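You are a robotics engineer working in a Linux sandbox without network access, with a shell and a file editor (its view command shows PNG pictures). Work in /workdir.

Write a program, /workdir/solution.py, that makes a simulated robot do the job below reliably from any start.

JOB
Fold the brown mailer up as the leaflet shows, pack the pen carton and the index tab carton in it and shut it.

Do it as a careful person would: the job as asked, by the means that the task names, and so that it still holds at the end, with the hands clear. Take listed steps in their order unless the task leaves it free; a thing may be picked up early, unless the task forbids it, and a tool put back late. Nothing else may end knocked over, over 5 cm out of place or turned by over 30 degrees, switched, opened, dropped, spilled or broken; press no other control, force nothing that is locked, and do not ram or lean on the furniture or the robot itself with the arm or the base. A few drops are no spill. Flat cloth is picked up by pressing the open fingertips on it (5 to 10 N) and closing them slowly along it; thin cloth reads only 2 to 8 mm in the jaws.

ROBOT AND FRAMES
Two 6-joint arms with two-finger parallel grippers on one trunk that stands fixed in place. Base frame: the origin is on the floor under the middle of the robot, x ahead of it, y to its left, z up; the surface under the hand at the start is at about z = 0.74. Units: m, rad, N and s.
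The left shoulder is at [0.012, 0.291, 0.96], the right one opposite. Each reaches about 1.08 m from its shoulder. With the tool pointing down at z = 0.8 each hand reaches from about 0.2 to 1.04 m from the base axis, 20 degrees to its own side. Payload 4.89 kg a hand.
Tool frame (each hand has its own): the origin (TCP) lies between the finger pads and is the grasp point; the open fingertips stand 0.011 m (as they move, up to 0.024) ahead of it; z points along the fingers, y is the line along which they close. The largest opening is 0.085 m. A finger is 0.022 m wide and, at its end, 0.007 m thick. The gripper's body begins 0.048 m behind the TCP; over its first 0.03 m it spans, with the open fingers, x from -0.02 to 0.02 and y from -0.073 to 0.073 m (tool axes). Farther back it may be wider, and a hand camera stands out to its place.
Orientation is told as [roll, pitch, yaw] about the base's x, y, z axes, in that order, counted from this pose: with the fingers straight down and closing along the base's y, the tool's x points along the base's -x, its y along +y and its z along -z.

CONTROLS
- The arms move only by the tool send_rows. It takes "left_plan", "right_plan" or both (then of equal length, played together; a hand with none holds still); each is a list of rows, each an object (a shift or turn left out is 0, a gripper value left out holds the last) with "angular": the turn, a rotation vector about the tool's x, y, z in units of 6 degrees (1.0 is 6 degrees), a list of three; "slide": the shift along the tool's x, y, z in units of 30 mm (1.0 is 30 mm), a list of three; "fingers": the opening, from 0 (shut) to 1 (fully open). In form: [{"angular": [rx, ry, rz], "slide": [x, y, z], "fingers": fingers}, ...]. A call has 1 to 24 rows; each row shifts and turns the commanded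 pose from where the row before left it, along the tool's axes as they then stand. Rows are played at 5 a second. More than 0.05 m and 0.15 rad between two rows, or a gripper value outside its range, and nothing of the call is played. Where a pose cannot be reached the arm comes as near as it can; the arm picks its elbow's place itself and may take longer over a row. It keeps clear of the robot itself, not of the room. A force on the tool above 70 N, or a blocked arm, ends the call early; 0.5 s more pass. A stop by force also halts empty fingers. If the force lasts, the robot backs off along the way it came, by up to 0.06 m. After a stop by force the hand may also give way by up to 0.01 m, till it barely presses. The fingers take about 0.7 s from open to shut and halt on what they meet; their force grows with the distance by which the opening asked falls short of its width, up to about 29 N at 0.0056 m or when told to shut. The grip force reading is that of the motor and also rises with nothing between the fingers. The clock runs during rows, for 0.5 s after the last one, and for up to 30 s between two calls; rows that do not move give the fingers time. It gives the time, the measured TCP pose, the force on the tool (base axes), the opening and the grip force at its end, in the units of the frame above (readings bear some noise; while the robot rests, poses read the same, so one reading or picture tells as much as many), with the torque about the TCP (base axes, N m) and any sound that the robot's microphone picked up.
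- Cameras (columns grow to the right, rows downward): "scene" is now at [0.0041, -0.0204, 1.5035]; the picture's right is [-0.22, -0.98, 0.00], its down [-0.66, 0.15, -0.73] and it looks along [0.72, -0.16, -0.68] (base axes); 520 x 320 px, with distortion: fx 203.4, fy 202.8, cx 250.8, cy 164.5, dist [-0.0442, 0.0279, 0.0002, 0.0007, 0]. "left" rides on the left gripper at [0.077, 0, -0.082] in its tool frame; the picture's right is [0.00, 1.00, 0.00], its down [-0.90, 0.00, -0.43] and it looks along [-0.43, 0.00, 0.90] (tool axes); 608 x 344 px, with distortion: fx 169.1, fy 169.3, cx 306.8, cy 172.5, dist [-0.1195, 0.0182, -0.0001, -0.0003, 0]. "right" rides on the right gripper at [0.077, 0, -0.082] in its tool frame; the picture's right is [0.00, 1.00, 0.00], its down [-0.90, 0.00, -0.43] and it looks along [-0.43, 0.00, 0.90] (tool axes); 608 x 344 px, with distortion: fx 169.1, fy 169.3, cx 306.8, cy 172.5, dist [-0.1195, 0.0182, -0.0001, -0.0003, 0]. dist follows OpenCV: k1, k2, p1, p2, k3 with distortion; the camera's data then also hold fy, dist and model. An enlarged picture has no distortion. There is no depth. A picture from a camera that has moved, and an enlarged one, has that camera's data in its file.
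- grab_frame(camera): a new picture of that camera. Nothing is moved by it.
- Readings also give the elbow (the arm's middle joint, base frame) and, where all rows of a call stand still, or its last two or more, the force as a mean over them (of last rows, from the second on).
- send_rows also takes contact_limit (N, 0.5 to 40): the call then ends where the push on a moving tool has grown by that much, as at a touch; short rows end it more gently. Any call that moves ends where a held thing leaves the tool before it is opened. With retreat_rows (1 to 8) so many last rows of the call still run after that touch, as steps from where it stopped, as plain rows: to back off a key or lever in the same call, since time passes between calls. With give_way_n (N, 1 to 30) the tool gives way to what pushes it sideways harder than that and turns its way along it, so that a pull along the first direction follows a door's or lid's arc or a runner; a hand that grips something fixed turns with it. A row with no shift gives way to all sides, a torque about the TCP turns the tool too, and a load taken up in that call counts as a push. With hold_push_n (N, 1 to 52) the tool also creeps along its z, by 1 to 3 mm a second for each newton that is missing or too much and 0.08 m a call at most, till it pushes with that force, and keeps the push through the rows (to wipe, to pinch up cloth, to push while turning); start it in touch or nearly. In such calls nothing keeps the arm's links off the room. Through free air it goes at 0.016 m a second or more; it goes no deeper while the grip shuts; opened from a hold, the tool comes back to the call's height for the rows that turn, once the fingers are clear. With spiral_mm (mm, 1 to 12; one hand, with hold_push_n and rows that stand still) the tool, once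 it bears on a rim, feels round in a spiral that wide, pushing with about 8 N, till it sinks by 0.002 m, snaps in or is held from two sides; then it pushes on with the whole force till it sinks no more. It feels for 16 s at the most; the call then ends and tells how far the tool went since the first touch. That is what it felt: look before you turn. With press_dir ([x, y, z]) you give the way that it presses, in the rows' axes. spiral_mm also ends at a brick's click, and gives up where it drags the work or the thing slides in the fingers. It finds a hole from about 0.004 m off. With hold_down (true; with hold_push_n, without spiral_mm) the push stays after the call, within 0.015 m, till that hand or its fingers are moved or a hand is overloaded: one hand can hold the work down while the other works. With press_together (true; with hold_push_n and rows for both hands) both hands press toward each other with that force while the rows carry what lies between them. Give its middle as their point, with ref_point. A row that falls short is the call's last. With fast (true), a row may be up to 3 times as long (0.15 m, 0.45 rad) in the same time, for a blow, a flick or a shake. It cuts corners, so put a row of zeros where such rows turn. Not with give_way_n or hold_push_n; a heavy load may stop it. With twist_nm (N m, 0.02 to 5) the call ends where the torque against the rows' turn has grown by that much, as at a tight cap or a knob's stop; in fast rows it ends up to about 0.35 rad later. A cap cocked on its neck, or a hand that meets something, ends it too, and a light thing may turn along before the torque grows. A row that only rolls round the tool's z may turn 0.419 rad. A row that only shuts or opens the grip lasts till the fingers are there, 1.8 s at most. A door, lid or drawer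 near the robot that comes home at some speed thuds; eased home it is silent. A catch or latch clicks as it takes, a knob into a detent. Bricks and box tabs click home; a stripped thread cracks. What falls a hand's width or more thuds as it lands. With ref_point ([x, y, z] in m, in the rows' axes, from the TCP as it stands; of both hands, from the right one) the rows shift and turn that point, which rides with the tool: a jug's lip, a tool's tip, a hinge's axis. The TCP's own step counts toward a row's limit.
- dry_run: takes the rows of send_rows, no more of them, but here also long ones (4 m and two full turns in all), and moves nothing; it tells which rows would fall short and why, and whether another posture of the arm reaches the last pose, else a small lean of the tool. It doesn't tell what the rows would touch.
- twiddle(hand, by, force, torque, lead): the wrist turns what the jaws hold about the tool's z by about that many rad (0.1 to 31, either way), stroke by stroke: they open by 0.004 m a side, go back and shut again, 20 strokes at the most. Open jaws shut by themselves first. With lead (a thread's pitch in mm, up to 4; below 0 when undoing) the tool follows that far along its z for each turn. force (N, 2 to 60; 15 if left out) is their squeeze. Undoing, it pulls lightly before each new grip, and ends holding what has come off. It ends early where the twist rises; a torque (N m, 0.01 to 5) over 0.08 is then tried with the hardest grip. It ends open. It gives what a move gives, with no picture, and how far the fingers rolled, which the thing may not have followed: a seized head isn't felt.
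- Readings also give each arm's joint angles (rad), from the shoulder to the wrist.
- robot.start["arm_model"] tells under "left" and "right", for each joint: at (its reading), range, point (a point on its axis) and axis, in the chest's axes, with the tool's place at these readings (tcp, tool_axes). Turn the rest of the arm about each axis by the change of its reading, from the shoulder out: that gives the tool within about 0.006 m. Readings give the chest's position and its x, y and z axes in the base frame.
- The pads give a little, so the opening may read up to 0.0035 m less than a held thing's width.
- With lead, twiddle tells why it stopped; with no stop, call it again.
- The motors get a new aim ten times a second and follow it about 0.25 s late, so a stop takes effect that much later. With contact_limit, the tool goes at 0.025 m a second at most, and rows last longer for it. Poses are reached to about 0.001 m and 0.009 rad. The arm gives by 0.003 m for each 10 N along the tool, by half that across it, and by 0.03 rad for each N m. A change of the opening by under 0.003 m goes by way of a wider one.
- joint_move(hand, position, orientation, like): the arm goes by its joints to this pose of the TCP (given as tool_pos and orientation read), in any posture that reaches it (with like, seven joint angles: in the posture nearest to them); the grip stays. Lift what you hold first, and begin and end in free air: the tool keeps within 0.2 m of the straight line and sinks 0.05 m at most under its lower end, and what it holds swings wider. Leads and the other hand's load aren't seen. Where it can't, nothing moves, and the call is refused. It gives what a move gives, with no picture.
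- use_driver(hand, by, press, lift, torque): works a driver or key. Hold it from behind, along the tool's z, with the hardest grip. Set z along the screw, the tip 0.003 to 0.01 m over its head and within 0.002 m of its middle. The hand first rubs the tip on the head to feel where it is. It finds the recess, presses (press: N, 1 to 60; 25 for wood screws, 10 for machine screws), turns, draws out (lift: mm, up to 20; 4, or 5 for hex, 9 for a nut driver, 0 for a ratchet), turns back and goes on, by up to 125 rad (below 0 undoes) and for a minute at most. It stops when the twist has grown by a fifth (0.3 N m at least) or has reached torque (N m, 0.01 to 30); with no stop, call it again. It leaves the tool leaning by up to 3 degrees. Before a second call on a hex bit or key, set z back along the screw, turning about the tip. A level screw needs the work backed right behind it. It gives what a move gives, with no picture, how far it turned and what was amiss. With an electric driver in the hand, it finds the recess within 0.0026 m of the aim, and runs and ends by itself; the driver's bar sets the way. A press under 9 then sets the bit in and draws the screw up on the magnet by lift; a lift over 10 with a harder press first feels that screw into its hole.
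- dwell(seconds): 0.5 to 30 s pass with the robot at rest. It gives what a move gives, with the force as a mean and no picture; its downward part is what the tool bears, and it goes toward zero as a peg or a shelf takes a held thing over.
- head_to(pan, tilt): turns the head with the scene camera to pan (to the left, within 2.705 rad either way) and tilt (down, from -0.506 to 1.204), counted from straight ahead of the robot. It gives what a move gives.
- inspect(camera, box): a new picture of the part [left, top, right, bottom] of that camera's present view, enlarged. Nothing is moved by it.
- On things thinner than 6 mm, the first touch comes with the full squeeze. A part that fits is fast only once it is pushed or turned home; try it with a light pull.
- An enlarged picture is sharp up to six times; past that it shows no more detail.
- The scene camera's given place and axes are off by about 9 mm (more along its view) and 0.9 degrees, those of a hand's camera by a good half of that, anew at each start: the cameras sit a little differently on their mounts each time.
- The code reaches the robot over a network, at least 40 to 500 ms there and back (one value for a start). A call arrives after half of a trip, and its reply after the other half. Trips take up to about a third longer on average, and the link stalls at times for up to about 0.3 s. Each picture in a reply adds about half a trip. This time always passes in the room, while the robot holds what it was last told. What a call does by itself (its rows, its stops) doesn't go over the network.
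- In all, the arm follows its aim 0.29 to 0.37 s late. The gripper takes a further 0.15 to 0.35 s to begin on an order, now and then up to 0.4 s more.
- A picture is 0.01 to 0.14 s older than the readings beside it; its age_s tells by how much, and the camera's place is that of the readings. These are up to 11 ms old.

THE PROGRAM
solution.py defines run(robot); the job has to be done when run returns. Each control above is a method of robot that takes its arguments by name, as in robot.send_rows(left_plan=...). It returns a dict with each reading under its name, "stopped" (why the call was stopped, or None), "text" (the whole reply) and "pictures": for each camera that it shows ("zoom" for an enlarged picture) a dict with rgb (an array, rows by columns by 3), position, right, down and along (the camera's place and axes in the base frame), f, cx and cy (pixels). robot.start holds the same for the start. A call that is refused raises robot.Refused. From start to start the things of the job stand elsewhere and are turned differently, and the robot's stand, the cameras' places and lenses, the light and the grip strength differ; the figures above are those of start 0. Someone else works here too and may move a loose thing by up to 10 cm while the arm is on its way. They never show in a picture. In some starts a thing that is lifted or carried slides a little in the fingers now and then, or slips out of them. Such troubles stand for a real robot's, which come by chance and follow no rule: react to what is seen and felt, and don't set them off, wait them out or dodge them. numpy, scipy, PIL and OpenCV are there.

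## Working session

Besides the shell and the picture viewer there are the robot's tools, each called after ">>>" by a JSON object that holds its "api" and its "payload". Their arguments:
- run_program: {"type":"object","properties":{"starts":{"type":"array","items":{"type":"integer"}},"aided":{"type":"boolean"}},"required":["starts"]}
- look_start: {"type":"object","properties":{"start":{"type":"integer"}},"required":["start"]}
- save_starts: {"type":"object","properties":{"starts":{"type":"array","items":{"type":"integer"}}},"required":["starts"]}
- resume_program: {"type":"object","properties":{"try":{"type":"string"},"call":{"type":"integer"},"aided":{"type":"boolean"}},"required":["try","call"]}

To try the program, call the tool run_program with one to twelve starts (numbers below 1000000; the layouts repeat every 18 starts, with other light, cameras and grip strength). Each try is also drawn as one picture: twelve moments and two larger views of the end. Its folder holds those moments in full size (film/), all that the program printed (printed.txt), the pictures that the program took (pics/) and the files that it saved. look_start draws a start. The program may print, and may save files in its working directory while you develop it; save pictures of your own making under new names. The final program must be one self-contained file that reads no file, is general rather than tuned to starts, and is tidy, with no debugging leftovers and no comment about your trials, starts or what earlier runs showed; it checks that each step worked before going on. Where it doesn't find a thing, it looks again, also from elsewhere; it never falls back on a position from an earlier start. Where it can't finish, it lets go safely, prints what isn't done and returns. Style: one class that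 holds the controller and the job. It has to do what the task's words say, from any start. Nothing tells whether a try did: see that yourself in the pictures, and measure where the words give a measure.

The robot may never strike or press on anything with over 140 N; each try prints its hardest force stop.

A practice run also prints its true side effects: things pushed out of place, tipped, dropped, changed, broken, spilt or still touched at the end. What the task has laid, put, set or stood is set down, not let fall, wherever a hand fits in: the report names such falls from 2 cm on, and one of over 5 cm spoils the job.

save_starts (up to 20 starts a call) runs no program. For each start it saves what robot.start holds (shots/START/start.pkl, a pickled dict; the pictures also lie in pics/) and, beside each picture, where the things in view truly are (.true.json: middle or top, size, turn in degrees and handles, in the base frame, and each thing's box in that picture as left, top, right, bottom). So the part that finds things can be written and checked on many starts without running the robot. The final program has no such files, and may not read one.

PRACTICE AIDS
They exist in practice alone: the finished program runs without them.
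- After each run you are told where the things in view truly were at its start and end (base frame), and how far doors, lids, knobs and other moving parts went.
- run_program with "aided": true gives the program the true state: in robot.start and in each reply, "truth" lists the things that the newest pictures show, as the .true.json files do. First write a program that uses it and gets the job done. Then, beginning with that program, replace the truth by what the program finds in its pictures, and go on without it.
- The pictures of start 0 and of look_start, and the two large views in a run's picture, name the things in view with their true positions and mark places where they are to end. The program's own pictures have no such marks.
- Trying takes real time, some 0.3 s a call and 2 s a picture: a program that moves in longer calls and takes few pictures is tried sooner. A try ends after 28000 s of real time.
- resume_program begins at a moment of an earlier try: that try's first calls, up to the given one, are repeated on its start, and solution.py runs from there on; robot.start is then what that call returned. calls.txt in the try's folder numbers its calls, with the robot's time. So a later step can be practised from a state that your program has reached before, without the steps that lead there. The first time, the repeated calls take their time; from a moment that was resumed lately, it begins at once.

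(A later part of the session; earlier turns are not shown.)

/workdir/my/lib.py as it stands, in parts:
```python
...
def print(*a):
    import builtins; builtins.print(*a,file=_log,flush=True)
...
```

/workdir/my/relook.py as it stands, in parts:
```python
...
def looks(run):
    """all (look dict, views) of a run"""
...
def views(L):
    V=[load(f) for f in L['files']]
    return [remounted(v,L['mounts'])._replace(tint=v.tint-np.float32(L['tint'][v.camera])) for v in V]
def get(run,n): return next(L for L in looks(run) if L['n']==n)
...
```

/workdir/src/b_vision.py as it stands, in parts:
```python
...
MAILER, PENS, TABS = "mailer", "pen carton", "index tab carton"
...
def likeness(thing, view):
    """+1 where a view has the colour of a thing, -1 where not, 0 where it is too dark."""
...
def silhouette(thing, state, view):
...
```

>>> {"api": "run_program", "payload": {"starts": [19,20,22,23]}}

```text
start 19: the program ran to its end; ended at 570 s after 338 calls; force stops 0; side effects: none; picture: runs/044_start19/film.png
truly, at the start (base frame, m): brown mailer middle [0.798, -0.484, 0.741], turned -21.0 degrees; pen carton middle [0.942, -0.133, 0.749], turned -63.0 degrees; brown mailer inside top [0.799, -0.48, 0.743], turned -21.0 degrees; index tab carton middle [0.656, -0.248, 0.749], turned 139.0 degrees; brown mailer left inner wall middle [0.62, -0.415, 0.741], turned to 0.0 degrees (shut 90.0, open 0.0); brown mailer left wall top middle [0.651, -0.427, 0.741], turned to 0.0 degrees (shut 90.0, open 0.0); brown mailer left front ear middle [0.662, -0.52, 0.741], turned to -0.0 degrees (shut 90.0, open 0.0); figure six block middle [0.68, 0.082, 0.765], turned -93.0 degrees; brown mailer left outer wall middle [0.683, -0.439, 0.741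], turned to -0.0 degrees (shut 90.0, open 0.0); figure two block middle [0.67, 0.172, 0.765], turned -84.0 degrees; figure three block middle [0.79, 0.057, 0.765], turned -85.0 degrees; brown mailer left back ear middle [0.722, -0.365, 0.741], turned to 0.0 degrees (shut 90.0, open 0.0); grooved post middle [0.9, 0.049, 0.798], turned -180.0 degrees
truly, at the end (base frame, m): brown mailer middle [0.646, -0.241, 0.741], turned -91.0 degrees; brown mailer left wall top middle [0.647, -0.151, 0.803], turned to 81.0 degrees (shut 90.0, open 0.0); brown mailer right wall top middle [0.644, -0.331, 0.803], turned to 80.5 degrees (shut 90.0, open 0.0); figure six block middle [0.68, 0.082, 0.765], turned -93.0 degrees; brown mailer left outer wall middle [0.648, -0.148, 0.772], turned to 89.6 degrees (shut 90.0, open 0.0); brown mailer right outer wall middle [0.644, -0.335, 0.772], turned to 89.6 degrees (shut 90.0, open 0.0); brown mailer left inner wall middle [0.647, -0.155, 0.774], turned to 98.2 degrees (shut 90.0, open 0.0); brown mailer left front ear middle [0.614, -0.15, 0.773], turned to 89.4 degrees (shut 90.0, open 0.0); brown mailer right inner wall middle [0.644, -0.327, 0.774], turned to 98.7 degrees (shut 90.0, open 0.0); brown mailer left lid wing middle [0.648, -0.16, 0.778], turned to 92.3 degrees (shut 90.0, open 0.0); brown mailer right front ear middle [0.61, -0.331, 0.773], turned to 89.4 degrees (shut 90.0, open 0.0); figure three block middle [0.79, 0.057, 0.765], turned -85.0 degrees; figure two block middle [0.67, 0.172, 0.765], turned -84.0 degrees; brown mailer lid middle [0.646, -0.241, 0.8], turned to 91.3 degrees (shut 90.0, open 0.0); brown mailer tuck flap middle [0.594, -0.24, 0.771], turned to 88.1 degrees (shut 90.0, open 0.0); brown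 mailer back wall middle [0.699, -0.242, 0.772], turned to 91.2 degrees (shut 90.0, open 0.0)
truly, parts that move: brown mailer left inner wall turns from 90 (shut) to 0 (open) degrees: 0 at the start, 0 to 108.5 on the way, 98.2 at the end; brown mailer left wall top turns from 90 (shut) to 0 (open) degrees: 0 at the start, 0 to 93.6 on the way, 81 at the end; brown mailer left front ear turns from 90 (shut) to 0 (open) degrees: -0 at the start, -0 to 155.8 on the way, 89.4 at the end; brown mailer left outer wall turns from 90 (shut) to 0 (open) degrees: -0 at the start, -0 to 90.2 on the way, 89.6 at the end; brown mailer left back ear turns from 90 (shut) to 0 (open) degrees: 0 at the start, -26.6 to 163.7 on the way, 89.5 at the end; brown mailer lid turns from 90 (shut) to 0 (open) degrees: -0 at the start, -0.4 to 91.3 on the way, 91.3 at the end; brown mailer back wall turns from 90 (shut) to 0 (open) degrees: -0 at the start, -0.4 to 145.9 on the way, 91.2 at the end; brown mailer left lid wing turns from 90 (shut) to 0 (open) degrees: 0 at the start, 0 to 172 on the way, 92.3 at the end

start 20: the program ran to its end; ended at 651 s after 335 calls; force stops 0; side effects: none; picture: runs/044_start20/film.png
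truly, at the start (base frame, m): brown mailer middle [0.828, -0.207, 0.741], turned 178.0 degrees; pen carton middle [0.671, 0.025, 0.749], turned 74.0 degrees; brown mailer inside top [0.828, -0.211, 0.743], turned 178.0 degrees; index tab carton middle [0.845, 0.051, 0.749], turned -134.0 degrees; figure six block middle [0.68, 0.182, 0.765], turned -93.0 degrees; figure two block middle [0.67, 0.272, 0.765], turned -84.0 degrees; figure three block middle [0.79, 0.157, 0.765], turned -85.0 degrees; word block middle [0.67, 0.382, 0.765], turned -92.0 degrees; grooved post middle [0.9, 0.201, 0.798], turned -180.0 degrees; grooved post middle [0.9, 0.149, 0.798], turned -180.0 degrees; brown mailer right inner wall middle [0.637, -0.202, 0.741], turned to 0.0 degrees (shut 90.0, open 0.0); brown mailer right wall top middle [0.67, -0.203, 0.741], turned to 0.0 degrees (shut 90.0, open 0.0); sign foot middle [0.8, 0.38, 0.771], turned -90.0 degrees; brown mailer right back ear middle [0.712, -0.287, 0.741], turned to 0.0 degrees (shut 90.0, open 0.0); post holder middle [0.9, 0.175, 0.755], turned -90.0 degrees; brown mailer right outer wall middle [0.704, -0.204, 0.741], turned to -0.0 degrees (shut 90.0, open 0.0)
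truly, at the end (base frame, m): brown mailer middle [0.647, -0.24, 0.741], turned -91.0 degrees; brown mailer right wall top middle [0.645, -0.33, 0.803], turned to 80.1 degrees (shut 90.0, open 0.0); brown mailer left wall top middle [0.648, -0.15, 0.803], turned to 78.2 degrees (shut 90.0, open 0.0); brown mailer right outer wall middle [0.645, -0.333, 0.772], turned to 89.6 degrees (shut 90.0, open 0.0); brown mailer left outer wall middle [0.648, -0.146, 0.772], turned to 89.7 degrees (shut 90.0, open 0.0); brown mailer right inner wall middle [0.645, -0.326, 0.774], turned to 99.1 degrees (shut 90.0, open 0.0); brown mailer left inner wall middle [0.648, -0.153, 0.774], turned to 101.0 degrees (shut 90.0, open 0.0); brown mailer left lid wing middle [0.649, -0.158, 0.778], turned to 90.3 degrees (shut 90.0, open 0.0); brown mailer left front ear middle [0.614, -0.149, 0.773], turned to 89.4 degrees (shut 90.0, open 0.0); brown mailer right front ear middle [0.611, -0.329, 0.773], turned to 89.4 degrees (shut 90.0, open 0.0); brown mailer lid middle [0.647, -0.24, 0.8], turned to 91.2 degrees (shut 90.0, open 0.0); figure six block middle [0.68, 0.182, 0.765], turned -93.0 degrees; brown mailer back wall middle [0.7, -0.241, 0.772], turned to 91.2 degrees (shut 90.0, open 0.0); brown mailer tuck flap middle [0.595, -0.239, 0.771], turned to 88.2 degrees (shut 90.0, open 0.0); brown mailer front wall middle [0.589, -0.239, 0.771], turned to 83.0 degrees (shut 90.0, open 0.0); figure three block middle [0.79, 0.157, 0.765], turned -85.0 degrees
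truly, parts that move: brown mailer right inner wall turns from 90 (shut) to 0 (open) degrees: 0 at the start, 0 to 109.9 on the way, 99.1 at the end; brown mailer right wall top turns from 90 (shut) to 0 (open) degrees: 0 at the start, 0 to 89 on the way, 80.1 at the end; brown mailer right back ear turns from 90 (shut) to 0 (open) degrees: 0 at the start, -33.8 to 158.7 on the way, 89.5 at the end; brown mailer right outer wall turns from 90 (shut) to 0 (open) degrees: -0 at the start, -0 to 90.2 on the way, 89.6 at the end; brown mailer lid turns from 90 (shut) to 0 (open) degrees: -0 at the start, -1.2 to 91.3 on the way, 91.2 at the end; brown mailer back wall turns from 90 (shut) to 0 (open) degrees: -0 at the start, -0.4 to 148.3 on the way, 91.2 at the end; brown mailer right lid wing turns from 90 (shut) to 0 (open) degrees: 0 at the start, -0.2 to 172 on the way, 90.8 at the end; brown mailer tuck flap turns from 90 (shut) to 0 (open) degrees: -0 at the start, -0 to 107.5 on the way, 88.2 at the end

start 22: the program ran to its end; ended at 706 s after 334 calls; force stops 0; side effects: none; picture: runs/044_start22/film.png
truly, at the start (base frame, m): brown mailer middle [0.796, -0.406, 0.741], turned -74.0 degrees; pen carton middle [0.823, -0.06, 0.749], turned -136.0 degrees; brown mailer inside top [0.8, -0.405, 0.743], turned -74.0 degrees; index tab carton middle [0.941, -0.034, 0.749], turned -101.0 degrees; figure six block middle [0.78, 0.082, 0.765], turned -93.0 degrees; brown mailer front wall middle [0.715, -0.429, 0.741], turned to -0.0 degrees (shut 90.0, open 0.0); figure two block middle [0.77, 0.172, 0.765], turned -84.0 degrees; brown mailer left front ear middle [0.685, -0.319, 0.741], turned to -0.0 degrees (shut 90.0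, open 0.0); brown mailer right front ear middle [0.748, -0.538, 0.741], turned to -0.0 degrees (shut 90.0, open 0.0); brown mailer left inner wall middle [0.744, -0.222, 0.741], turned to 0.0 degrees (shut 90.0, open 0.0); figure three block middle [0.89, 0.057, 0.765], turned -85.0 degrees
truly, at the end (base frame, m): brown mailer middle [0.744, -0.137, 0.741], turned -92.0 degrees; figure six block middle [0.78, 0.082, 0.765], turned -93.0 degrees; brown mailer left wall top middle [0.748, -0.047, 0.803], turned to 78.6 degrees (shut 90.0, open 0.0); figure two block middle [0.77, 0.172, 0.765], turned -84.0 degrees; brown mailer right wall top middle [0.741, -0.227, 0.803], turned to 79.5 degrees (shut 90.0, open 0.0); brown mailer left outer wall middle [0.748, -0.043, 0.772], turned to 89.6 degrees (shut 90.0, open 0.0); brown mailer right outer wall middle [0.741, -0.23, 0.772], turned to 89.6 degrees (shut 90.0, open 0.0); brown mailer left inner wall middle [0.748, -0.05, 0.774], turned to 100.6 degrees (shut 90.0, open 0.0); brown mailer left front ear middle [0.714, -0.046, 0.773], turned to 89.4 degrees (shut 90.0, open 0.0); brown mailer left lid wing middle [0.748, -0.056, 0.778], turned to 92.7 degrees (shut 90.0, open 0.0); brown mailer right inner wall middle [0.741, -0.223, 0.774], turned to 99.7 degrees (shut 90.0, open 0.0); brown mailer right front ear middle [0.707, -0.226, 0.773], turned to 89.4 degrees (shut 90.0, open 0.0); figure three block middle [0.89, 0.057, 0.765], turned -85.0 degrees; brown mailer lid middle [0.745, -0.137, 0.8], turned to 91.2 degrees (shut 90.0, open 0.0); word block middle [0.77, 0.282, 0.765], turned -92.0 degrees; brown mailer tuck flap middle [0.693, -0.135, 0.771], turned to 88.2 degrees (shut 90.0, open 0.0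)
truly, parts that move: brown mailer front wall turns from 90 (shut) to 0 (open) degrees: -0 at the start, -0.3 to 103.7 on the way, 82.9 at the end; brown mailer left front ear turns from 90 (shut) to 0 (open) degrees: -0 at the start, -0 to 154 on the way, 89.4 at the end; brown mailer right front ear turns from 90 (shut) to 0 (open) degrees: -0 at the start, -0 to 155.1 on the way, 89.4 at the end; brown mailer left inner wall turns from 90 (shut) to 0 (open) degrees: 0 at the start, 0 to 109.8 on the way, 100.6 at the end; brown mailer back wall turns from 90 (shut) to 0 (open) degrees: -0 at the start, -0.5 to 148.6 on the way, 91.2 at the end; brown mailer left back ear turns from 90 (shut) to 0 (open) degrees: 0 at the start, -34.8 to 167.2 on the way, 89.5 at the end; brown mailer left outer wall turns from 90 (shut) to 0 (open) degrees: -0 at the start, -0 to 90.4 on the way, 89.6 at the end; brown mailer left wall top turns from 90 (shut) to 0 (open) degrees: 0 at the start, 0 to 90.4 on the way, 78.6 at the end

start 23: the program ran to its end; ended at 646 s after 352 calls; force stops 0; side effects: none; picture: runs/044_start23/film.png
truly, at the start (base frame, m): brown mailer middle [0.814, -0.382, 0.741], turned -82.0 degrees; pen carton middle [0.851, -0.066, 0.749], turned 43.0 degrees; brown mailer inside top [0.818, -0.382, 0.743], turned -82.0 degrees; index tab carton middle [1.039, -0.155, 0.749], turned -86.0 degrees; figure six block middle [0.78, 0.082, 0.765], turned -93.0 degrees; figure two block middle [0.77, 0.172, 0.765], turned -84.0 degrees; word block middle [0.77, 0.282, 0.765], turned -92.0 degrees; figure three block middle [0.89, 0.057, 0.765], turned -85.0 degrees; brown mailer right front ear middle [0.747, -0.506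, 0.741], turned to -0.0 degrees (shut 90.0, open 0.0); brown mailer front wall middle [0.73, -0.394, 0.741], turned to 0.0 degrees (shut 90.0, open 0.0); brown mailer left inner wall middle [0.787, -0.193, 0.741], turned to 0.0 degrees (shut 90.0, open 0.0); grooved post middle [1.0, 0.101, 0.798], turned -180.0 degrees; grooved post middle [1.0, 0.049, 0.798], turned -180.0 degrees; figure eight block middle [0.765, 0.392, 0.765], turned -95.0 degrees; sign foot middle [0.9, 0.28, 0.771], turned -90.0 degrees; brown mailer left wall top middle [0.792, -0.226, 0.741], turned to 0.0 degrees (shut 90.0, open 0.0)
truly, at the end (base frame, m): brown mailer middle [0.744, -0.133, 0.741], turned -92.0 degrees; figure six block middle [0.78, 0.082, 0.765], turned -93.0 degrees; figure two block middle [0.77, 0.172, 0.765], turned -84.0 degrees; brown mailer right wall top middle [0.741, -0.224, 0.803], turned to 81.6 degrees (shut 90.0, open 0.0); brown mailer left wall top middle [0.747, -0.043, 0.803], turned to 79.0 degrees (shut 90.0, open 0.0); brown mailer right outer wall middle [0.741, -0.227, 0.772], turned to 89.6 degrees (shut 90.0, open 0.0); brown mailer left outer wall middle [0.747, -0.04, 0.772], turned to 89.6 degrees (shut 90.0, open 0.0); brown mailer right inner wall middle [0.741, -0.22, 0.774], turned to 97.6 degrees (shut 90.0, open 0.0); brown mailer left inner wall middle [0.747, -0.047, 0.774], turned to 100.2 degrees (shut 90.0, open 0.0); brown mailer right front ear middle [0.707, -0.222, 0.773], turned to 89.5 degrees (shut 90.0, open 0.0); brown mailer left front ear middle [0.713, -0.042, 0.773], turned to 89.4 degrees (shut 90.0, open 0.0); figure three block middle [0.89, 0.057, 0.765], turned -85.0 degrees; word block middle [0.77, 0.282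, 0.765], turned -92.0 degrees; brown mailer lid middle [0.744, -0.133, 0.8], turned to 91.2 degrees (shut 90.0, open 0.0); brown mailer back wall middle [0.797, -0.135, 0.772], turned to 91.3 degrees (shut 90.0, open 0.0); brown mailer tuck flap middle [0.693, -0.132, 0.771], turned to 88.2 degrees (shut 90.0, open 0.0)
truly, parts that move: brown mailer right front ear turns from 90 (shut) to 0 (open) degrees: -0 at the start, -0 to 150.3 on the way, 89.5 at the end; brown mailer front wall turns from 90 (shut) to 0 (open) degrees: 0 at the start, -0.7 to 102.2 on the way, 82.9 at the end; brown mailer left inner wall turns from 90 (shut) to 0 (open) degrees: 0 at the start, 0 to 110.1 on the way, 100.2 at the end; brown mailer left wall top turns from 90 (shut) to 0 (open) degrees: 0 at the start, 0 to 90.1 on the way, 79 at the end; brown mailer back wall turns from 90 (shut) to 0 (open) degrees: -0 at the start, -0.9 to 145.4 on the way, 91.3 at the end; brown mailer left outer wall turns from 90 (shut) to 0 (open) degrees: -0 at the start, -0 to 90.4 on the way, 89.6 at the end; brown mailer left back ear turns from 90 (shut) to 0 (open) degrees: 0 at the start, -25 to 167.7 on the way, 89.5 at the end; brown mailer left front ear turns from 90 (shut) to 0 (open) degrees: -0 at the start, -0 to 152 on the way, 89.4 at the end
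```

```bash
cd /workdir; for s in 19 20 22 23; do echo $s; cat runs/044_start$s/printed.txt; done; ls runs/044_start19
```

```text
19
20
22
23
calls.txt
film
film.png
pics
printed.txt
solution.py
```

View /workdir/runs/044_start22/film.png

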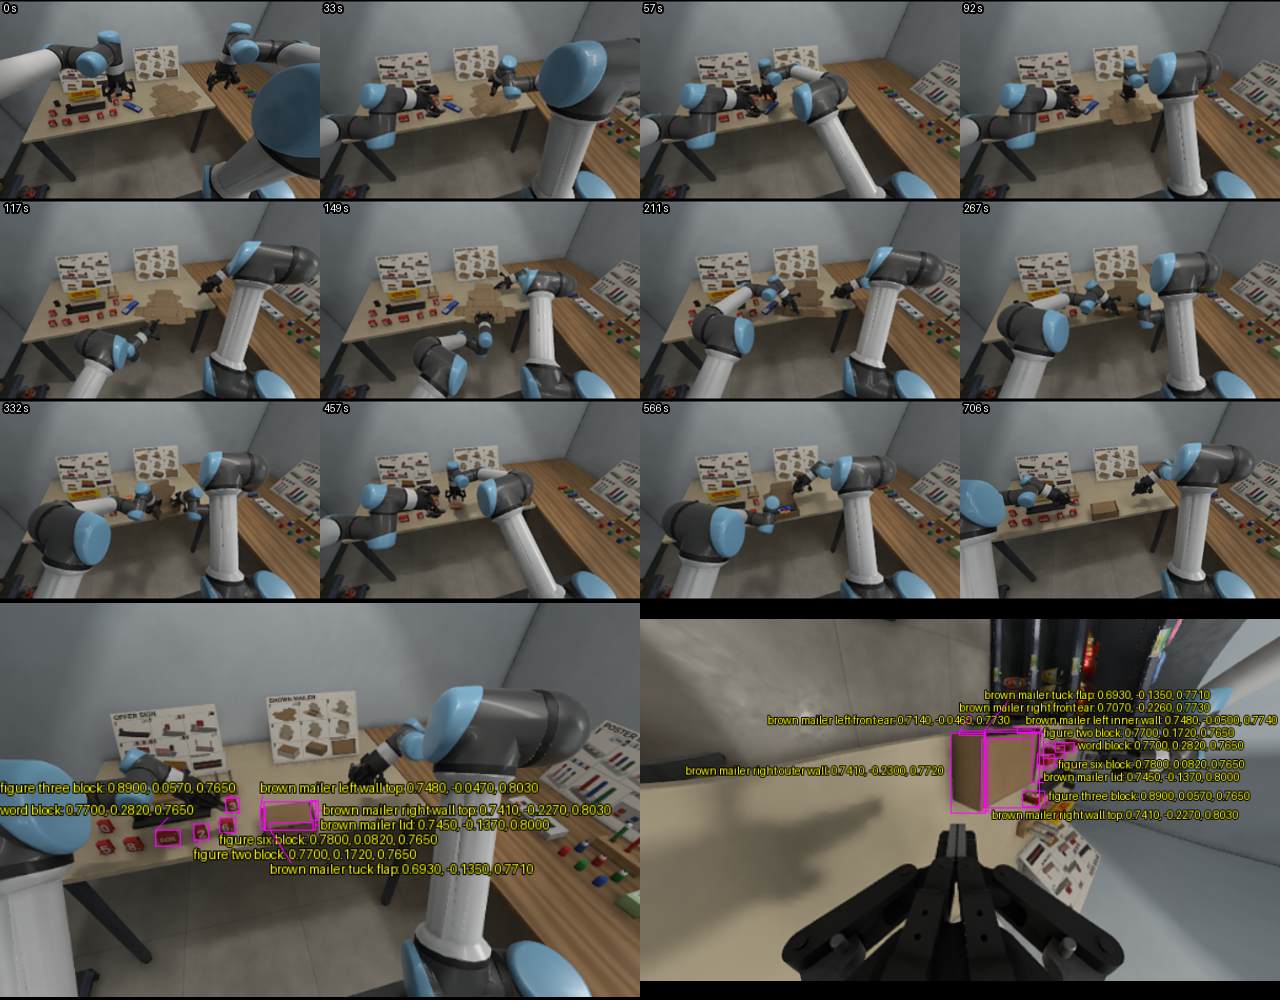

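```bash
cd /workdir; cp solution.py solution_044.py; grep -n -E "lower|pack:|push_pens|pick" runs/043_start18/log.txt | cut -c1-190 | tail -42; cat my/relook.py; cat my/sumr.py
```

```text
135:[224 380s] pack:958 R e0,-3,-1 F1 w85  
136:  SEE[228] pack:959 pen ok 110/138 (765,47,57) err -1.2 2.0 0.7 | 
137:[229 384s] pick:883 R e3,2,1 F1 w63 PEN(738,-3,-124) 
138:  SEE[233] pick:884 pen ok 50/138 119/128 (729,-17,57) err -0.1 1.6 0.5 | PEN(729,-19,-124)
139:[234 387s] pick:883 R e-0,2,-2 F1 w63  
140:  SEE[238] pick:884 pen ok 114/138 (729,-18,56) err -0.4 1.0 0.2 | 
141:[239 390s] pick:887 R F1 w63  
142:[240 391s] pick:888 R F1 w63  
143:[241 393s] pick:889 R F1 w45  
144:[242 397s] pack:962 R e-1,-5,3 F2 w45  
145:  SEE[246] lower:937 mai ok 291/506 291/506 290/506 291/506 (715,-448,-90) err 0.2 0.7 -0.2 back=86(86) lid=0(0) | 
146:  SEE[246] lower:940 pen ok 104/138 (710,-451,89) err 0.2 0.4 -0.5 tilt14 z=94(93) roll=-13 pitch=0 | 
147:[247 404s] lower:943 R e2,3,1 F2 w44 PENin(-3,18,0) 
148:[248 406s] pack:965 R e1,3,1 F1 w51 fw=86 
149:[249 407s] pack:966 R e0,4,1 F1 w51  
150:  SEE[253] pack:967 mai ok 305/521 305/522 305/521 305/521 (718,-448,-90) err -0.3 1.1 -0.1 back=85(86) lid=-1(-1) | 
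151:  SEE[257] pack:968 pen ok 92/138 92/138 (737,-446,90) err 1.0 0.2 0.2 | 
152:[258 417s] push_pens_back:976 R e-1,1,-2 F1 w0 PENin(-3,28,-0) 
153:[259 418s] push_pens_back:976 R F1 w0  
154:  SEE[263] push_pens_back:980 mai ok 380/568 381/569 381/569 380/568 (718,-447,-90) err -0.9 1.6 -0.1 back=85(86) lid=1(-1) | 
155:  SEE[263] push_pens_back:981 pen ok 110/138 (748,-445,90) err 1.5 0.5 -0.2 | 
156:[264 423s] pack:958 R e0,3,-3 F1 w85  
157:  SEE[268] pack:959 ind ok 55/90 55/90 (953,-36,-12) err -1.1 1.6 0.3 | 
158:  SEE[272] pick:878 ind ok 56/90 56/90 (953,-36,-12) err -1.2 1.7 0.4 | 
161:  SEE[278] pick:881 ind ok 18/90 64/90 (939,-42,-12) err -0.3 1.3 -0.2 | 
162:  SEE[282] pick:878 ind ok 64/90 (939,-42,-12) err -0.4 1.3 -0.2 | 
164:  SEE[287] pick:881 ind ok 72/90 (823,-87,-12) err -0.1 0.8 0.3 | 
165:[288 444s] pick:883 R e2,-3,-0 F1 w85  
166:  SEE[292] pick:884 ind ok 68/90 (822,-87,-11) err -0.7 1.0 0.6 | 
167:[293 447s] pick:887 R F1 w85  
168:[294 448s] pick:888 R F0 w85  
169:[295 450s] pick:889 R F1 w80  
170:[296 455s] pack:962 R e-2,-1,-3 F1 w80  
171:  SEE[300] lower:937 mai ok 337/559 336/559 336/558 337/559 (718,-447,-90) err -1.0 1.8 -0.3 back=84(86) lid=1(-1) | 
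172:  SEE[300] lower:940 ind ok 75/90 (692,-447,91) err -0.9 1.1 0.8 tilt1 z=76(75) roll=2 pitch=-2 | 
173:[301 462s] lower:943 R e-0,3,6 F1 w80 INDin(-4,-23,-0) stopped in row 12 (right hand): the force on the tool changed by as much as was asked; the commanded pose now lies on the row's lin
174:[302 463s] lower:950 R F1 w80 INDin(-4,-18,0) 
175:[303 465s] pack:965 R F1 w85  
176:[304 467s] pack:966 R F1 w85  
177:  SEE[308] pack:967 mai ok 356/575 356/576 356/575 356/575 (720,-447,-90) err -0.8 1.7 -0.1 back=84(86) lid=1(-1) | 
178:  SEE[312] pack:968 ind ok 50/90 50/90 (704,-446,90) err 0.7 0.1 0.5 | 
from vis import *
import pickle,os,re
def looks(run):
    """all (look dict, views) of a run"""
    d=f'/workdir/runs/{run}'; Z=sorted(glob.glob(d+'/pics/*_zoom.png'))
    calls=[int(re.match(r'\D*(\d+)',l).group(1)) for l in open(d+'/calls.txt') if 'inspect' in l]
    for f in sorted(glob.glob(d+'/look*.pkl')):
        L=pickle.load(open(f,'rb'))
        if L['n'] not in calls: continue
        z=Z[calls.index(L['n'])-(len(calls)-len(Z))]; k=int(os.path.basename(z)[:3])
        L['files']=[f'{d}/pics/{k-2:03d}_left.png',f'{d}/pics/{k-1:03d}_right.png',z]; L['run']=run
        yield L
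def views(L):
    V=[load(f) for f in L['files']]
    return [remounted(v,L['mounts'])._replace(tint=v.tint-np.float32(L['tint'][v.camera])) for v in V]
def get(run,n): return next(L for L in looks(run) if L['n']==n)
if __name__=='__main__':
    ims=[]
    for a in sys.argv[1:]:
        run,n=a.split(':'); L=get(run,int(n)); V=views(L); st=L['state'][L['thing']]
        ims+=[draw(L['thing'],st,v) for v in V]+([draw(L['thing'],st,v,field=True) for v in V] if os.environ.get('F') else [])
    sheet(ims,3)
import sys,re,glob,collections
for d in [d for a in sys.argv[1:] for d in sorted(glob.glob(f'/workdir/runs/{a}*'))]:
    print('==',d.split('/')[-1],open(d+'/printed.txt').read().strip()[:100]); A={}; key=[]; F=collections.defaultdict(int); odd=[]; last=None; cart=[]
    for l in open(d+'/log.txt'):
        m=re.match(r'\[(\d+) \d+s\] (\w+):',l) or re.match(r' *SEE\[(\d+)\] (\w+):',l)
        if not m: continue
        n,fn=m.groups(); see='SEE' in l
        if fn!=last:
            for k in {'slip_finger_under_lid':['bw'],'raise_front_wall':['bw','l'],'roll_side_wall':['bw','rbe' if 'lfe' not in A or A['lfe']<50 else 'lbe'],'lead_lid_down':['bw','l','tf','llw','rlw']}.get(fn,[]): key.append('%s=%d'%(k,A.get(k,0)))
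            if key and key[-1]!='|': key.append('|')
        last=fn
        for k,v in re.findall(r' ([a-z]+)=(-?\d+)(?=\s)',l.split('|')[-1]): A[k]=int(v)
        cart+=re.findall(r'(?:PEN|IND)in\([^)]*\)',l)
        if see:
            e=re.search(r'err (\S+) (\S+) (\S+)',l)
            if ' NO ' in l or e and (max(abs(float(e[1])),abs(float(e[2])))>3.5 or abs(float(e[3]))>(1.5 if ' mai ' in l else 5)): odd.append(re.sub(r'( \d+/\d+)( \d+/\d+)*',r'\1',l.strip())[:110])
        else:
            for f in re.findall(r' F(\d+)',l): F[fn]=max(F[fn],int(f))
            t=re.search(r'(stopped in.{0,60}|\w+ hand out of reach|the \w+ \w+ (leant|struck).{0,30}|heard: thud|blocked.{0,40}|slid.{0,40})',l)
            if t: odd.append(f'{n} {fn} {t[1]}')
    print('  ',*key,[c for c in cart if c[0]=='P'][-1:],[c for c in cart if c[0]=='I'][-1:])
    print('  ',*['%s:%d'%(k[:14],v) for k,v in F.items() if v>14])
    for o in odd[:10]: print('    ',o)
```

```bash
cd /workdir/my; head -20 vis.py; cat > rather.py <<'E'
from relook import *
def ratio(st,V,folds):
    o=[]
    for v in V:
        d=silhouette(MAILER,st|folds,v)-silhouette(MAILER,st,v); o.append((np.sum(likeness(MAILER,v)*d),np.abs(d).sum()))
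    o=np.array(o); return '%+.2f'%(o[:,0].sum()/max(1,o[:,1].sum()))+('['+' '.join('%+.1f/%d'%(a/max(b,1),b) for a,b in o)+']' if os.environ.get('V') else '')
for run in [os.path.basename(d) for a in sys.argv[2:] for d in sorted(glob.glob(f'/workdir/runs/{a}*'))]:
    for L in looks(run):
        w=L['where'].split(':')[0]
        if w!=sys.argv[1] or L['thing']!=MAILER: continue
        V=views(L); st=L['state'][MAILER]; t=L['truth'] or {}
        if w=='shut_lid':
            st=st|{'back':90,'lid':90,'tuck':90}
            print(run,L['n'],'true',t.get('back',0)+t.get('lid',0),*[ratio(st,V,f) for f in ({'lid':80},{'lid':55},{'lid':20},{(1,'wing'):0},{(-1,'wing'):0})])
        if w=='raise_back_wall' and 'back' in st: print(run,L['n'],t.get('back'),round(st['back']),*[ratio(st,V,f) for f in ({'back':0,'lid':0},{'back':50})])
        if w=='square_wing': print(run,L['n'],t.get('tuck'),round(st['tuck']),*[ratio(st,V,f) for f in ({'tuck':0},)])
        if w=='fold_side':
            ks=[k for k in L['folds'] if isinstance(k,tuple)]
            print(run,L['n'],*['%s %.0f(%.0f) %s'%(k,st[k],t.get(k,0),ratio(st,V,{k:0})) for k in ks])
E
V=1 python rather.py shut_lid 04[0-3] 03; python rather.py raise_back_wall 04[2-3]; python rather.py square_wing 04[3]; python rather.py fold_side 04[2-3]
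```

```text
import sys,json,glob,time,cv2,numpy as np
np.set_printoptions(precision=2,suppress=True,linewidth=200)
exec(open('/workdir/src/a_head.py').read()+open('/workdir/src/b_vision.py').read())
def loadpic(f):
    c=json.load(open(f[:-4]+'.json')); c['rgb']=cv2.imread(f)[:,:,::-1].copy(); return c
def load(f):
    cam=f.split('_')[-1][:-4]; return view_of('scene' if cam=='zoom' else cam,loadpic(f))
def truth(s):
    T={}
    for f in glob.glob(f'/workdir/shots/{s}/pics/*.true.json'):
        for t in json.load(open(f))['things']: T[t['name']]=t
    return T
def rgb(v):
    r,y,l=cv2.split(v.tint); im=np.exp(np.dstack([l-y,l,l+r])); return np.uint8(np.clip(255*(im/np.percentile(im,97))**.8,0,255))
def draw(thing,state,v,k=1,field=False,im=None):
    v=remounted(v,state); f=likeness(thing,v)
    if im is None:
        im=cv2.cvtColor(np.uint8(127+100*f),cv2.COLOR_GRAY2BGR) if field else rgb(v)
        im=cv2.resize(im,None,fx=k,fy=k)
    e=find_edges(thing,state,v,f,3); P=project(v,rims(thing,state)[0])
041_start11 303 true 172.39999999999998 -0.06[-0.0/188 -0.0/216 -0.4/21] -0.38[-0.5/844 -0.2/945 -0.7/154] -0.51[-0.0/2871 -0.4/2817 -0.9/4155] -0.82[-0.5/181 +0.0/0 -0.9/879] -0.67[+0.0/0 +0.2/177 -0.9/743]
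042_start11 321 true 182.6 -0.66[-0.9/149 -0.5/150 -0.3/22] -0.37[-0.5/823 -0.3/1167 -0.5/67] -0.53[-0.1/3303 -0.5/2106 -0.9/4117] -0.90[-1.0/190 +0.0/0 -0.9/905] -0.74[+0.0/0 -0.3/190 -0.8/888]
042_start15 312 true 182.5 -0.72[-0.7/205 -0.8/138 -0.5/5] -0.44[-0.2/882 -0.6/882 -0.8/110] -0.51[+0.1/3161 -0.5/2847 -1.0/4132] -0.97[-0.9/186 +0.0/0 -1.0/859] -0.84[+0.0/0 -0.8/188 -0.9/756]
042_start4 337 true 172.5 +0.33[+0.4/129 +0.3/146 -0.8/5] -0.47[-0.7/762 -0.3/987 -0.9/29] -0.67[-0.3/2932 -0.6/2428 -1.0/4256] -0.86[-0.3/177 +0.0/0 -1.0/809] -0.79[+0.0/0 -0.0/176 -0.9/860]
042_start11 84 87.2 87 -0.81 -0.74
042_start15 72 88.6 88 -0.82 -0.76
042_start4 89 87.2 86 -0.82 -0.80
042_start8 99 23.8 72 -0.01 -0.05
043_start18 147 90.2 89 -0.79 -0.73
043_start21 101 89.8 88 -0.77 -0.73
043_start24 74 87.1 87 -0.83 -0.78
043_start8 119 88.4 88 -0.81 -0.77
043_start18 376 52.9 51 -0.56
043_start18 391 52.8 53 -0.83
043_start21 316 53.8 51 -0.55
042_start11 111 (1, 'back ear') 90(90) -0.92 (1, 'front ear') 88(88) +0.26
042_start11 137 (-1, 'back ear') 86(94) -0.86 (-1, 'front ear') 88(86) +0.00
042_start15 99 (1, 'back ear') 92(92) -0.97 (1, 'front ear') 88(85) -0.20
042_start15 125 (-1, 'back ear') 89(96) -0.89 (-1, 'front ear') 88(85) +0.00
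042_start4 116 (1, 'back ear') 92(92) -0.91 (1, 'front ear') 88(85) +0.19
042_start4 142 (-1, 'back ear') 86(96) -0.65 (-1, 'front ear') 88(85) +0.00
043_start18 174 (1, 'back ear') 91(91) -0.96 (1, 'front ear') 88(86) -0.29
043_start18 203 (-1, 'back ear') 87(95) -0.82 (-1, 'front ear') 88(86) +0.00
043_start21 128 (1, 'back ear') 91(93) -0.92 (1, 'front ear') 88(87) +0.41
043_start21 155 (-1, 'back ear') 87(98) -0.83 (-1, 'front ear') 88(89) +0.00
043_start24 101 (1, 'back ear') 93(92) -0.93 (1, 'front ear') 88(87) +0.16
043_start24 130 (-1, 'back ear') 88(97) -0.78 (-1, 'front ear') 88(86) +0.00
043_start8 146 (1, 'back ear') 91(91) -0.96 (1, 'front ear') 88(87) +0.33
043_start8 172 (-1, 'back ear') 87(93) -0.57 (-1, 'front ear') 88(87) +0.00Traceback (most recent call last):
  File "/workdir/my/rather.py", line 11, in <module>
    V=views(L); st=L['state'][MAILER]; t=L['truth'] or {}
  File "/workdir/my/relook.py", line 14, in views
    V=[load(f) for f in L['files']]
       ~~~~^^^
  File "/workdir/my/vis.py", line 7, in load
    cam=f.split('_')[-1][:-4]; return view_of('scene' if cam=='zoom' else cam,loadpic(f))
                                                                              ~~~~~~~^^^
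  File "/workdir/my/vis.py", line 5, in loadpic
    c=json.load(open(f[:-4]+'.json')); c['rgb']=cv2.imread(f)[:,:,::-1].copy(); return c
                ~~~~^^^^^^^^^^^^^^^^
FileNotFoundError: [Errno 2] No such file or directory: '/workdir/runs/043_start18/pics/443_left.json'
Traceback (most recent call last):
  File "/workdir/my/rather.py", line 11, in <module>
    V=views(L); st=L['state'][MAILER]; t=L['truth'] or {}
  File "/workdir/my/relook.py", line 14, in views
    V=[load(f) for f in L['files']]
       ~~~~^^^
  File "/workdir/my/vis.py", line 7, in load
    cam=f.split('_')[-1][:-4]; return view_of('scene' if cam=='zoom' else cam,loadpic(f))
                                                                              ~~~~~~~^^^
  File "/workdir/my/vis.py", line 5, in loadpic
    c=json.load(open(f[:-4]+'.json')); c['rgb']=cv2.imread(f)[:,:,::-1].copy(); return c
                ~~~~^^^^^^^^^^^^^^^^
FileNotFoundError: [Errno 2] No such file or directory: '/workdir/runs/043_start21/pics/373_left.json'
```

```bash
cd /workdir; grep -h -E "fold_ear" runs/043_start*/log.txt | cut -c1-100 | awk 'NR%2==1' ; ls runs/043_start18/pics | wc -l; ls runs/044_start19/pics | tail -2;  grep -h -E "press_side|roll_side|right_back" runs/043_start18/log.txt | cut -c1-130; grep -h -E "lead_lid|shut_lid|hold_down" runs/043_start18/log.txt | cut -c1-150
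```

```text
[164 260s] fold_ear:1151 R F2 w0 bw=80 rbe=158 
[167 271s] fold_ear:1151 R F1 w0 rfe=153 
[194 322s] fold_ear:1151 L F2 w0 lbe=164 
[197 333s] fold_ear:1151 L F2 w0 lfe=154 
[118 233s] fold_ear:1151 R F1 w0 rbe=159 bw=76 
[121 245s] fold_ear:1151 R F1 w0 rfe=153 
[146 306s] fold_ear:1151 L F1 w0 R e-2,-1,-0 F5 w9 lbe=166 
[149 318s] fold_ear:1151 L e0,-1,2 F2 w0 R F6 w9 lfe=157 
[91 168s] fold_ear:1151 R F1 w0 rbe=159 bw=76 
[94 179s] fold_ear:1151 R F1 w0 rfe=154 
[121 236s] fold_ear:1151 L F1 w0 lbe=166 
[124 248s] fold_ear:1151 L F0 w0 lfe=153 
[136 232s] fold_ear:1151 R F2 w0 rbe=157 bw=76 
[139 243s] fold_ear:1151 R F1 w0 rfe=154 
[163 294s] fold_ear:1151 L e-1,2,1 F1 w0 lbe=160 
[166 305s] fold_ear:1151 L e-0,3,2 F1 w0 lfe=154 
330
380_zoom.json
380_zoom.png
[170 280s] right_back_wall:1161 R e-1,-3,-1 F1 w0 bw=87 
[175 286s] roll_side_wall:1184 R F1 w0 row=8 rwt=5 riw=4 
[176 291s] roll_side_wall:1185 R e2,2,0 F2 w44 row=86 rfe=89 
[177 293s] roll_side_wall:1186 R e3,2,-0 F2 w44 row=89 rwt=81 riw=12 
[178 296s] roll_side_wall:1187 R e3,2,0 F3 w44 rbe=90 rwt=98 riw=52 
[179 298s] press_side_wall_home:1197 R e3,1,4 F8 w18 rwt=78 riw=90 
[180 300s] press_side_wall_home:1198 R e3,1,11 F25 w17 rwt=76 riw=94 
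[181 301s] press_side_wall_home:1199 R e3,1,11 F25 w17  
[182 303s] press_side_wall_home:1202 R e3,-1,9 F21 w10 rwt=71 riw=109 
[183 304s] press_side_wall_home:1202 R e3,-1,15 F34 w10  
[184 306s] press_side_wall_home:1202 R e3,-1,19 F44 w10 rwt=72 riw=108 
[185 307s] press_side_wall_home:1202 R e3,-1,21 F48 w10 rwt=80 riw=100 heard: click, click 
[186 308s] press_side_wall_home:1206 L F6 w4 R F5 w10  
[204 343s] roll_side_wall:1184 L F1 w0 lwt=4 liw=4 low=8 
[205 348s] roll_side_wall:1185 L e2,0,-1 F1 w44 low=85 lfe=89 
[206 350s] roll_side_wall:1186 L F2 w44 lwt=81 liw=12 low=88 
[207 353s] roll_side_wall:1187 L F2 w44 lbe=90 lwt=98 liw=56 
[208 356s] press_side_wall_home:1197 L e1,-0,4 F10 w14 lwt=71 liw=103 low=90 
[209 357s] press_side_wall_home:1198 L e1,-0,11 F19 w13 lwt=69 liw=106 
[210 359s] press_side_wall_home:1199 L e1,-0,9 F18 w9 lwt=72 liw=108 
[211 361s] press_side_wall_home:1202 L e1,-0,15 F27 w9  
[212 362s] press_side_wall_home:1202 L e1,-0,20 F37 w9 R F4 w9 lwt=80 liw=100 heard: click, click 
[213 364s] press_side_wall_home:1206 L F4 w9  
[377 580s] hold_down:1313 L e0,-3,7 F11 w50  
MARK shut_lid call 391 real 846
[392 602s] lead_lid_down:1371 L e0,-2,7 F11 w50 R F1 w37  
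[393 605s] lead_lid_down:1372 L e0,-3,7 F12 w50 R e0,-0,3 F7 w38 tf=104 l=4 
[394 609s] lead_lid_down:1373 L e0,-3,7 F11 w50 R F5 w40 tf=96 l=71 
[395 612s] lead_lid_down:1374 L e0,-3,7 F8 w50 R e-1,-2,3 F10 w61 tf=88 l=91 fw=83 PENin(-4,28,-1) 
[397 626s] lead_lid_down:1376 L e0,-3,6 F12 w50 R e1,-1,2 F1 w0 bw=91 liw=98 
[398 630s] shut_lid:1380 L e1,-4,1 F1 w0  
  SEE[403] shut_lid:1383 mai ok 471/525 472/527 444/526 (692,-191,-91) err -1.5 1.0 0.2 back=90(91) lid=86(91) tuck=86(88) | 
```

```bash
cd /workdir; grep -E "left the tool|thud|slid" runs/*/log.txt | cut -c1-170 | head -30; grep -l "pack:" runs/*/log.txt | wc -l; grep -c -E "\] pick:" runs/0[34]*/log.txt | grep -v ":0" | sed 's/runs.//;s/.log.txt//' | tr '\n' ' '; grep -h -E "lower:[0-9]+ (pen|ind)" runs/*/log.txt | cut -c1-130
```

```text
runs/011_start5/log.txt:  stopped: stopped in row 3 (right hand): the held thing left the tool; the commanded pose is now the measured one
runs/012_start5/log.txt:  stopped: stopped in row 4 (right hand): the held thing left the tool; the commanded pose is now the measured one
runs/013_start5/log.txt:  stopped: stopped in row 3 (right hand): the held thing left the tool; the commanded pose is now the measured one
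runs/037_start11/log.txt:[91 171s] press_side_wall_home:1072 R F4 w11 rwt=86 riw=93 right joints allow a turn about the tool's z of: [2.967, -2.967] heard: click, click s
runs/037_start12/log.txt:[104 196s] press_side_wall_home:1072 R F3 w10 rwt=84 riw=95 right joints allow a turn about the tool's z of: [2.967, -2.967] heard: click, click 
runs/038_start11/log.txt:[100 182s] press_side_wall_home:1101 R F3 w10 rwt=67 riw=112 stopped in row 5 (right hand): the held thing left the tool; the commanded pose is n
runs/039_start12/log.txt:[145 283s] press_side_wall_home:1093 L e0,0,7 F1 w10  stopped in row 1 (left hand): the held thing left the tool; the commanded pose is now the m
runs/039_start12/log.txt:[306 524s] shut_lid:1234 R e61,-2,66 F2 w37 l=1 tf=119 stopped in row 7 (right hand): the held thing left the tool; the commanded pose is now the
runs/039_start13/log.txt:[104 181s] press_side_wall_home:1093 R e-0,1,8 F2 w10 rwt=61 riw=118 stopped in row 2 (right hand): the held thing left the tool; the commanded p
runs/040_start15/log.txt:[58 82s] raise_back_wall:1023 R e63,-46,105 F1 w0 rfe=-6 fw=-21 rlw=-2 bw=-92 l=-8 stopped in row 14 (left hand): the held thing left the tool; t
runs/041_start11/log.txt:[105 185s] press_side_wall_home:1166 R e-0,-2,4 F1 w9 rwt=69 riw=111 stopped in row 5 (right hand): the held thing left the tool; the commanded p
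runs/041_start11/log.txt:[134 242s] press_side_wall_home:1167 L e2,1,2 F1 w10 lwt=81 heard: click, click stopped in row 4 (left hand): the held thing left the tool; the c
runs/041_start15/log.txt:[126 229s] press_side_wall_home:1166 L e3,1,-2 F1 w10 lwt=75 liw=105 stopped in row 5 (left hand): the held thing left the tool; the commanded po
runs/041_start15/log.txt:[127 230s] press_side_wall_home:1166 L e3,1,-2 F1 w10 R F1 w10  stopped in row 1 (left hand): the held thing left the tool; the commanded pose is
runs/041_start15/log.txt:[189 308s] drag:851 R e-0,-3,-2 F1 w0  the right forearm leant on something, up to 37 N heard: thud, thud, thud, thud hardest press of base, trun
runs/041_start8/log.txt:[139 261s] press_side_wall_home:1167 R e1,-1,6 F1 w10  stopped in row 1 (right hand): the held thing left the tool; the commanded pose is now the 
runs/042_start11/log.txt:[117 203s] press_side_wall_home:1169 R F2 w10 rwt=81 riw=100 heard: click, click stopped in row 4 (right hand): the held thing left the tool; the
runs/042_start11/log.txt:[279 439s] crease_wing:1245 L F1 w14 llw=160 stopped in row 4 (left hand): the held thing left the tool; the commanded pose is now the measured o
runs/042_start11/log.txt:[312 500s] lead_lid_down:1345 R e8,-5,38 F4 w39 l=61 tf=98 stopped in row 7 (right hand): the held thing left the tool; the commanded pose is now
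runs/042_start15/log.txt:[303 476s] lead_lid_down:1345 R e15,-2,29 F1 w36 l=72 tf=98 stopped in row 4 (right hand): the held thing left the tool; the commanded pose is no
runs/042_start4/log.txt:[122 229s] press_side_wall_home:1169 R F2 w10 rwt=82 riw=98 heard: click, click stopped in row 4 (right hand): the held thing left the tool; the c
runs/042_start4/log.txt:[328 571s] lead_lid_down:1345 R e18,-3,31 F2 w38 fw=83 stopped in row 4 (right hand): the held thing left the tool; the commanded pose is now the 
runs/043_start8/log.txt:[152 274s] press_side_wall_home:1198 R e1,0,3 F1 w10 riw=99 rwt=82 heard: click, click stopped in row 4 (right hand): the held thing left the tool
runs/043_start8/log.txt:[178 332s] press_side_wall_home:1198 L e-2,0,2 F1 w24 liw=99 lwt=80 heard: click, click stopped in row 4 (left hand): the held thing left the tool
17
036_start1:5 036_start5:5 037_start11:12 037_start12:15 037_start5:17 038_start12:5 038_start5:5 039_start11:12 039_start12:15 039_start5:5 040_start4:5 040_start8:15 041_start11:12 041_start15:12 041_start4:17 041_start8:15 042_start11:12 042_start15:12 042_start4:19 042_start8:5 043_start18:16 043_start21:17 043_start24:12 043_start8:21   SEE[165] lower:938 pen ok 106/138 (643,-433,89) err -1.0 0.3 0.3 tilt14 z=93(92) roll=-15 pitch=1 | 
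  SEE[210] lower:938 ind ok 32/90 (610,-435,90) err -15.4 1.5 0.3 z=93(83) roll=-5 pitch=-3 | 
  SEE[216] lower:938 ind ok 54/90 (638,-433,89) err -1.5 1.4 -0.8 tilt2 z=77(75) roll=-2 pitch=0 | 
  SEE[162] lower:938 pen ok 108/138 (695,-340,90) err -0.2 1.1 -0.3 tilt14 z=94(93) roll=-14 pitch=0 | 
  SEE[208] lower:938 ind ok 66/90 (675,-339,90) err 1.8 -0.1 0.2 z=84(84) roll=4 pitch=-1 | 
  SEE[181] lower:938 pen ok 106/138 (749,-371,89) err 1.1 0.2 -0.7 tilt14 z=91(90) roll=-15 pitch=1 | 
  SEE[226] lower:938 ind ok 45/90 (714,-361,88) err -15.5 9.7 -1.8 z=95(81) roll=-2 pitch=1 | 
  SEE[232] lower:938 ind ok 58/90 (748,-369,92) err 0.7 1.4 1.9 z=83(81) roll=-0 pitch=-2 | 
  SEE[196] lower:938 pen ok 110/138 (649,-386,89) err 0.8 -1.9 0.5 tilt14 z=89(90) roll=-14 pitch=-1 | 
  SEE[231] lower:938 ind ok 33/90 (609,-382,89) err -17.3 1.4 -0.6 z=93(83) roll=-7 pitch=-3 | 
  SEE[237] lower:938 ind ok 33/90 (623,-383,76) err -18.8 0.3 -12.8 z=90(83) roll=-2 pitch=-11 | 
  SEE[243] lower:938 ind ok 38/90 (631,-390,75) err -12.0 -4.3 -15.2 z=85(82) roll=-5 pitch=-3 | 
  SEE[249] lower:938 ind ok 33/90 (626,-390,77) err -10.9 -4.0 -13.3 z=85(84) roll=-4 pitch=-6 | 
  SEE[173] lower:940 pen ok 106/138 (657,-548,89) err -1.7 0.9 0.1 tilt14 z=93(91) roll=-14 pitch=2 | 
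  SEE[217] lower:940 ind ok 65/90 (637,-549,90) err -0.4 1.4 -0.3 z=82(82) roll=2 pitch=-1 | 
  SEE[164] lower:940 pen ok 109/138 (709,-453,89) err 0.0 0.6 -0.0 tilt14 z=90(89) roll=-14 pitch=-0 | 
  SEE[209] lower:940 ind ok 59/90 (689,-456,91) err 0.0 0.1 0.7 z=82(82) roll=2 pitch=-2 | 
  SEE[180] lower:940 pen ok 104/138 (759,-553,89) err 0.4 -0.3 -0.1 tilt14 z=94(92) roll=-13 pitch=1 | 
  SEE[234] lower:940 ind ok 63/90 (742,-553,90) err 1.3 -0.4 0.7 z=85(85) roll=2 pitch=-1 | 
  SEE[246] lower:940 pen ok 104/138 (710,-451,89) err 0.2 0.4 -0.5 tilt14 z=94(93) roll=-13 pitch=0 | 
  SEE[300] lower:940 ind ok 75/90 (692,-447,91) err -0.9 1.1 0.8 tilt1 z=76(75) roll=2 pitch=-2 | 
  SEE[195] lower:940 pen ok 111/138 (711,-458,89) err 0.1 -0.8 -0.3 tilt14 z=91(90) roll=-13 pitch=-0 | 
  SEE[240] lower:940 ind ok 57/90 (691,-456,91) err 0.1 -0.1 0.9 z=81(80) roll=1 pitch=-2 | 
  SEE[168] lower:940 pen ok 105/138 (664,-450,89) err 1.3 -0.1 0.2 tilt14 z=94(93) roll=-13 pitch=0 | 
  SEE[213] lower:940 ind ok 57/90 (643,-451,90) err 1.5 -0.0 0.4 z=81(81) roll=1 pitch=-1 | 
  SEE[209] lower:940 pen ok 114/138 (659,-495,89) err 0.9 -1.5 0.3 tilt14 z=90(91) roll=-13 pitch=-1 | 
  SEE[244] lower:940 ind ok 74/90 (649,-502,91) err -0.1 -1.8 1.0 tilt1 z=76(76) roll=3 pitch=-2 | 
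```

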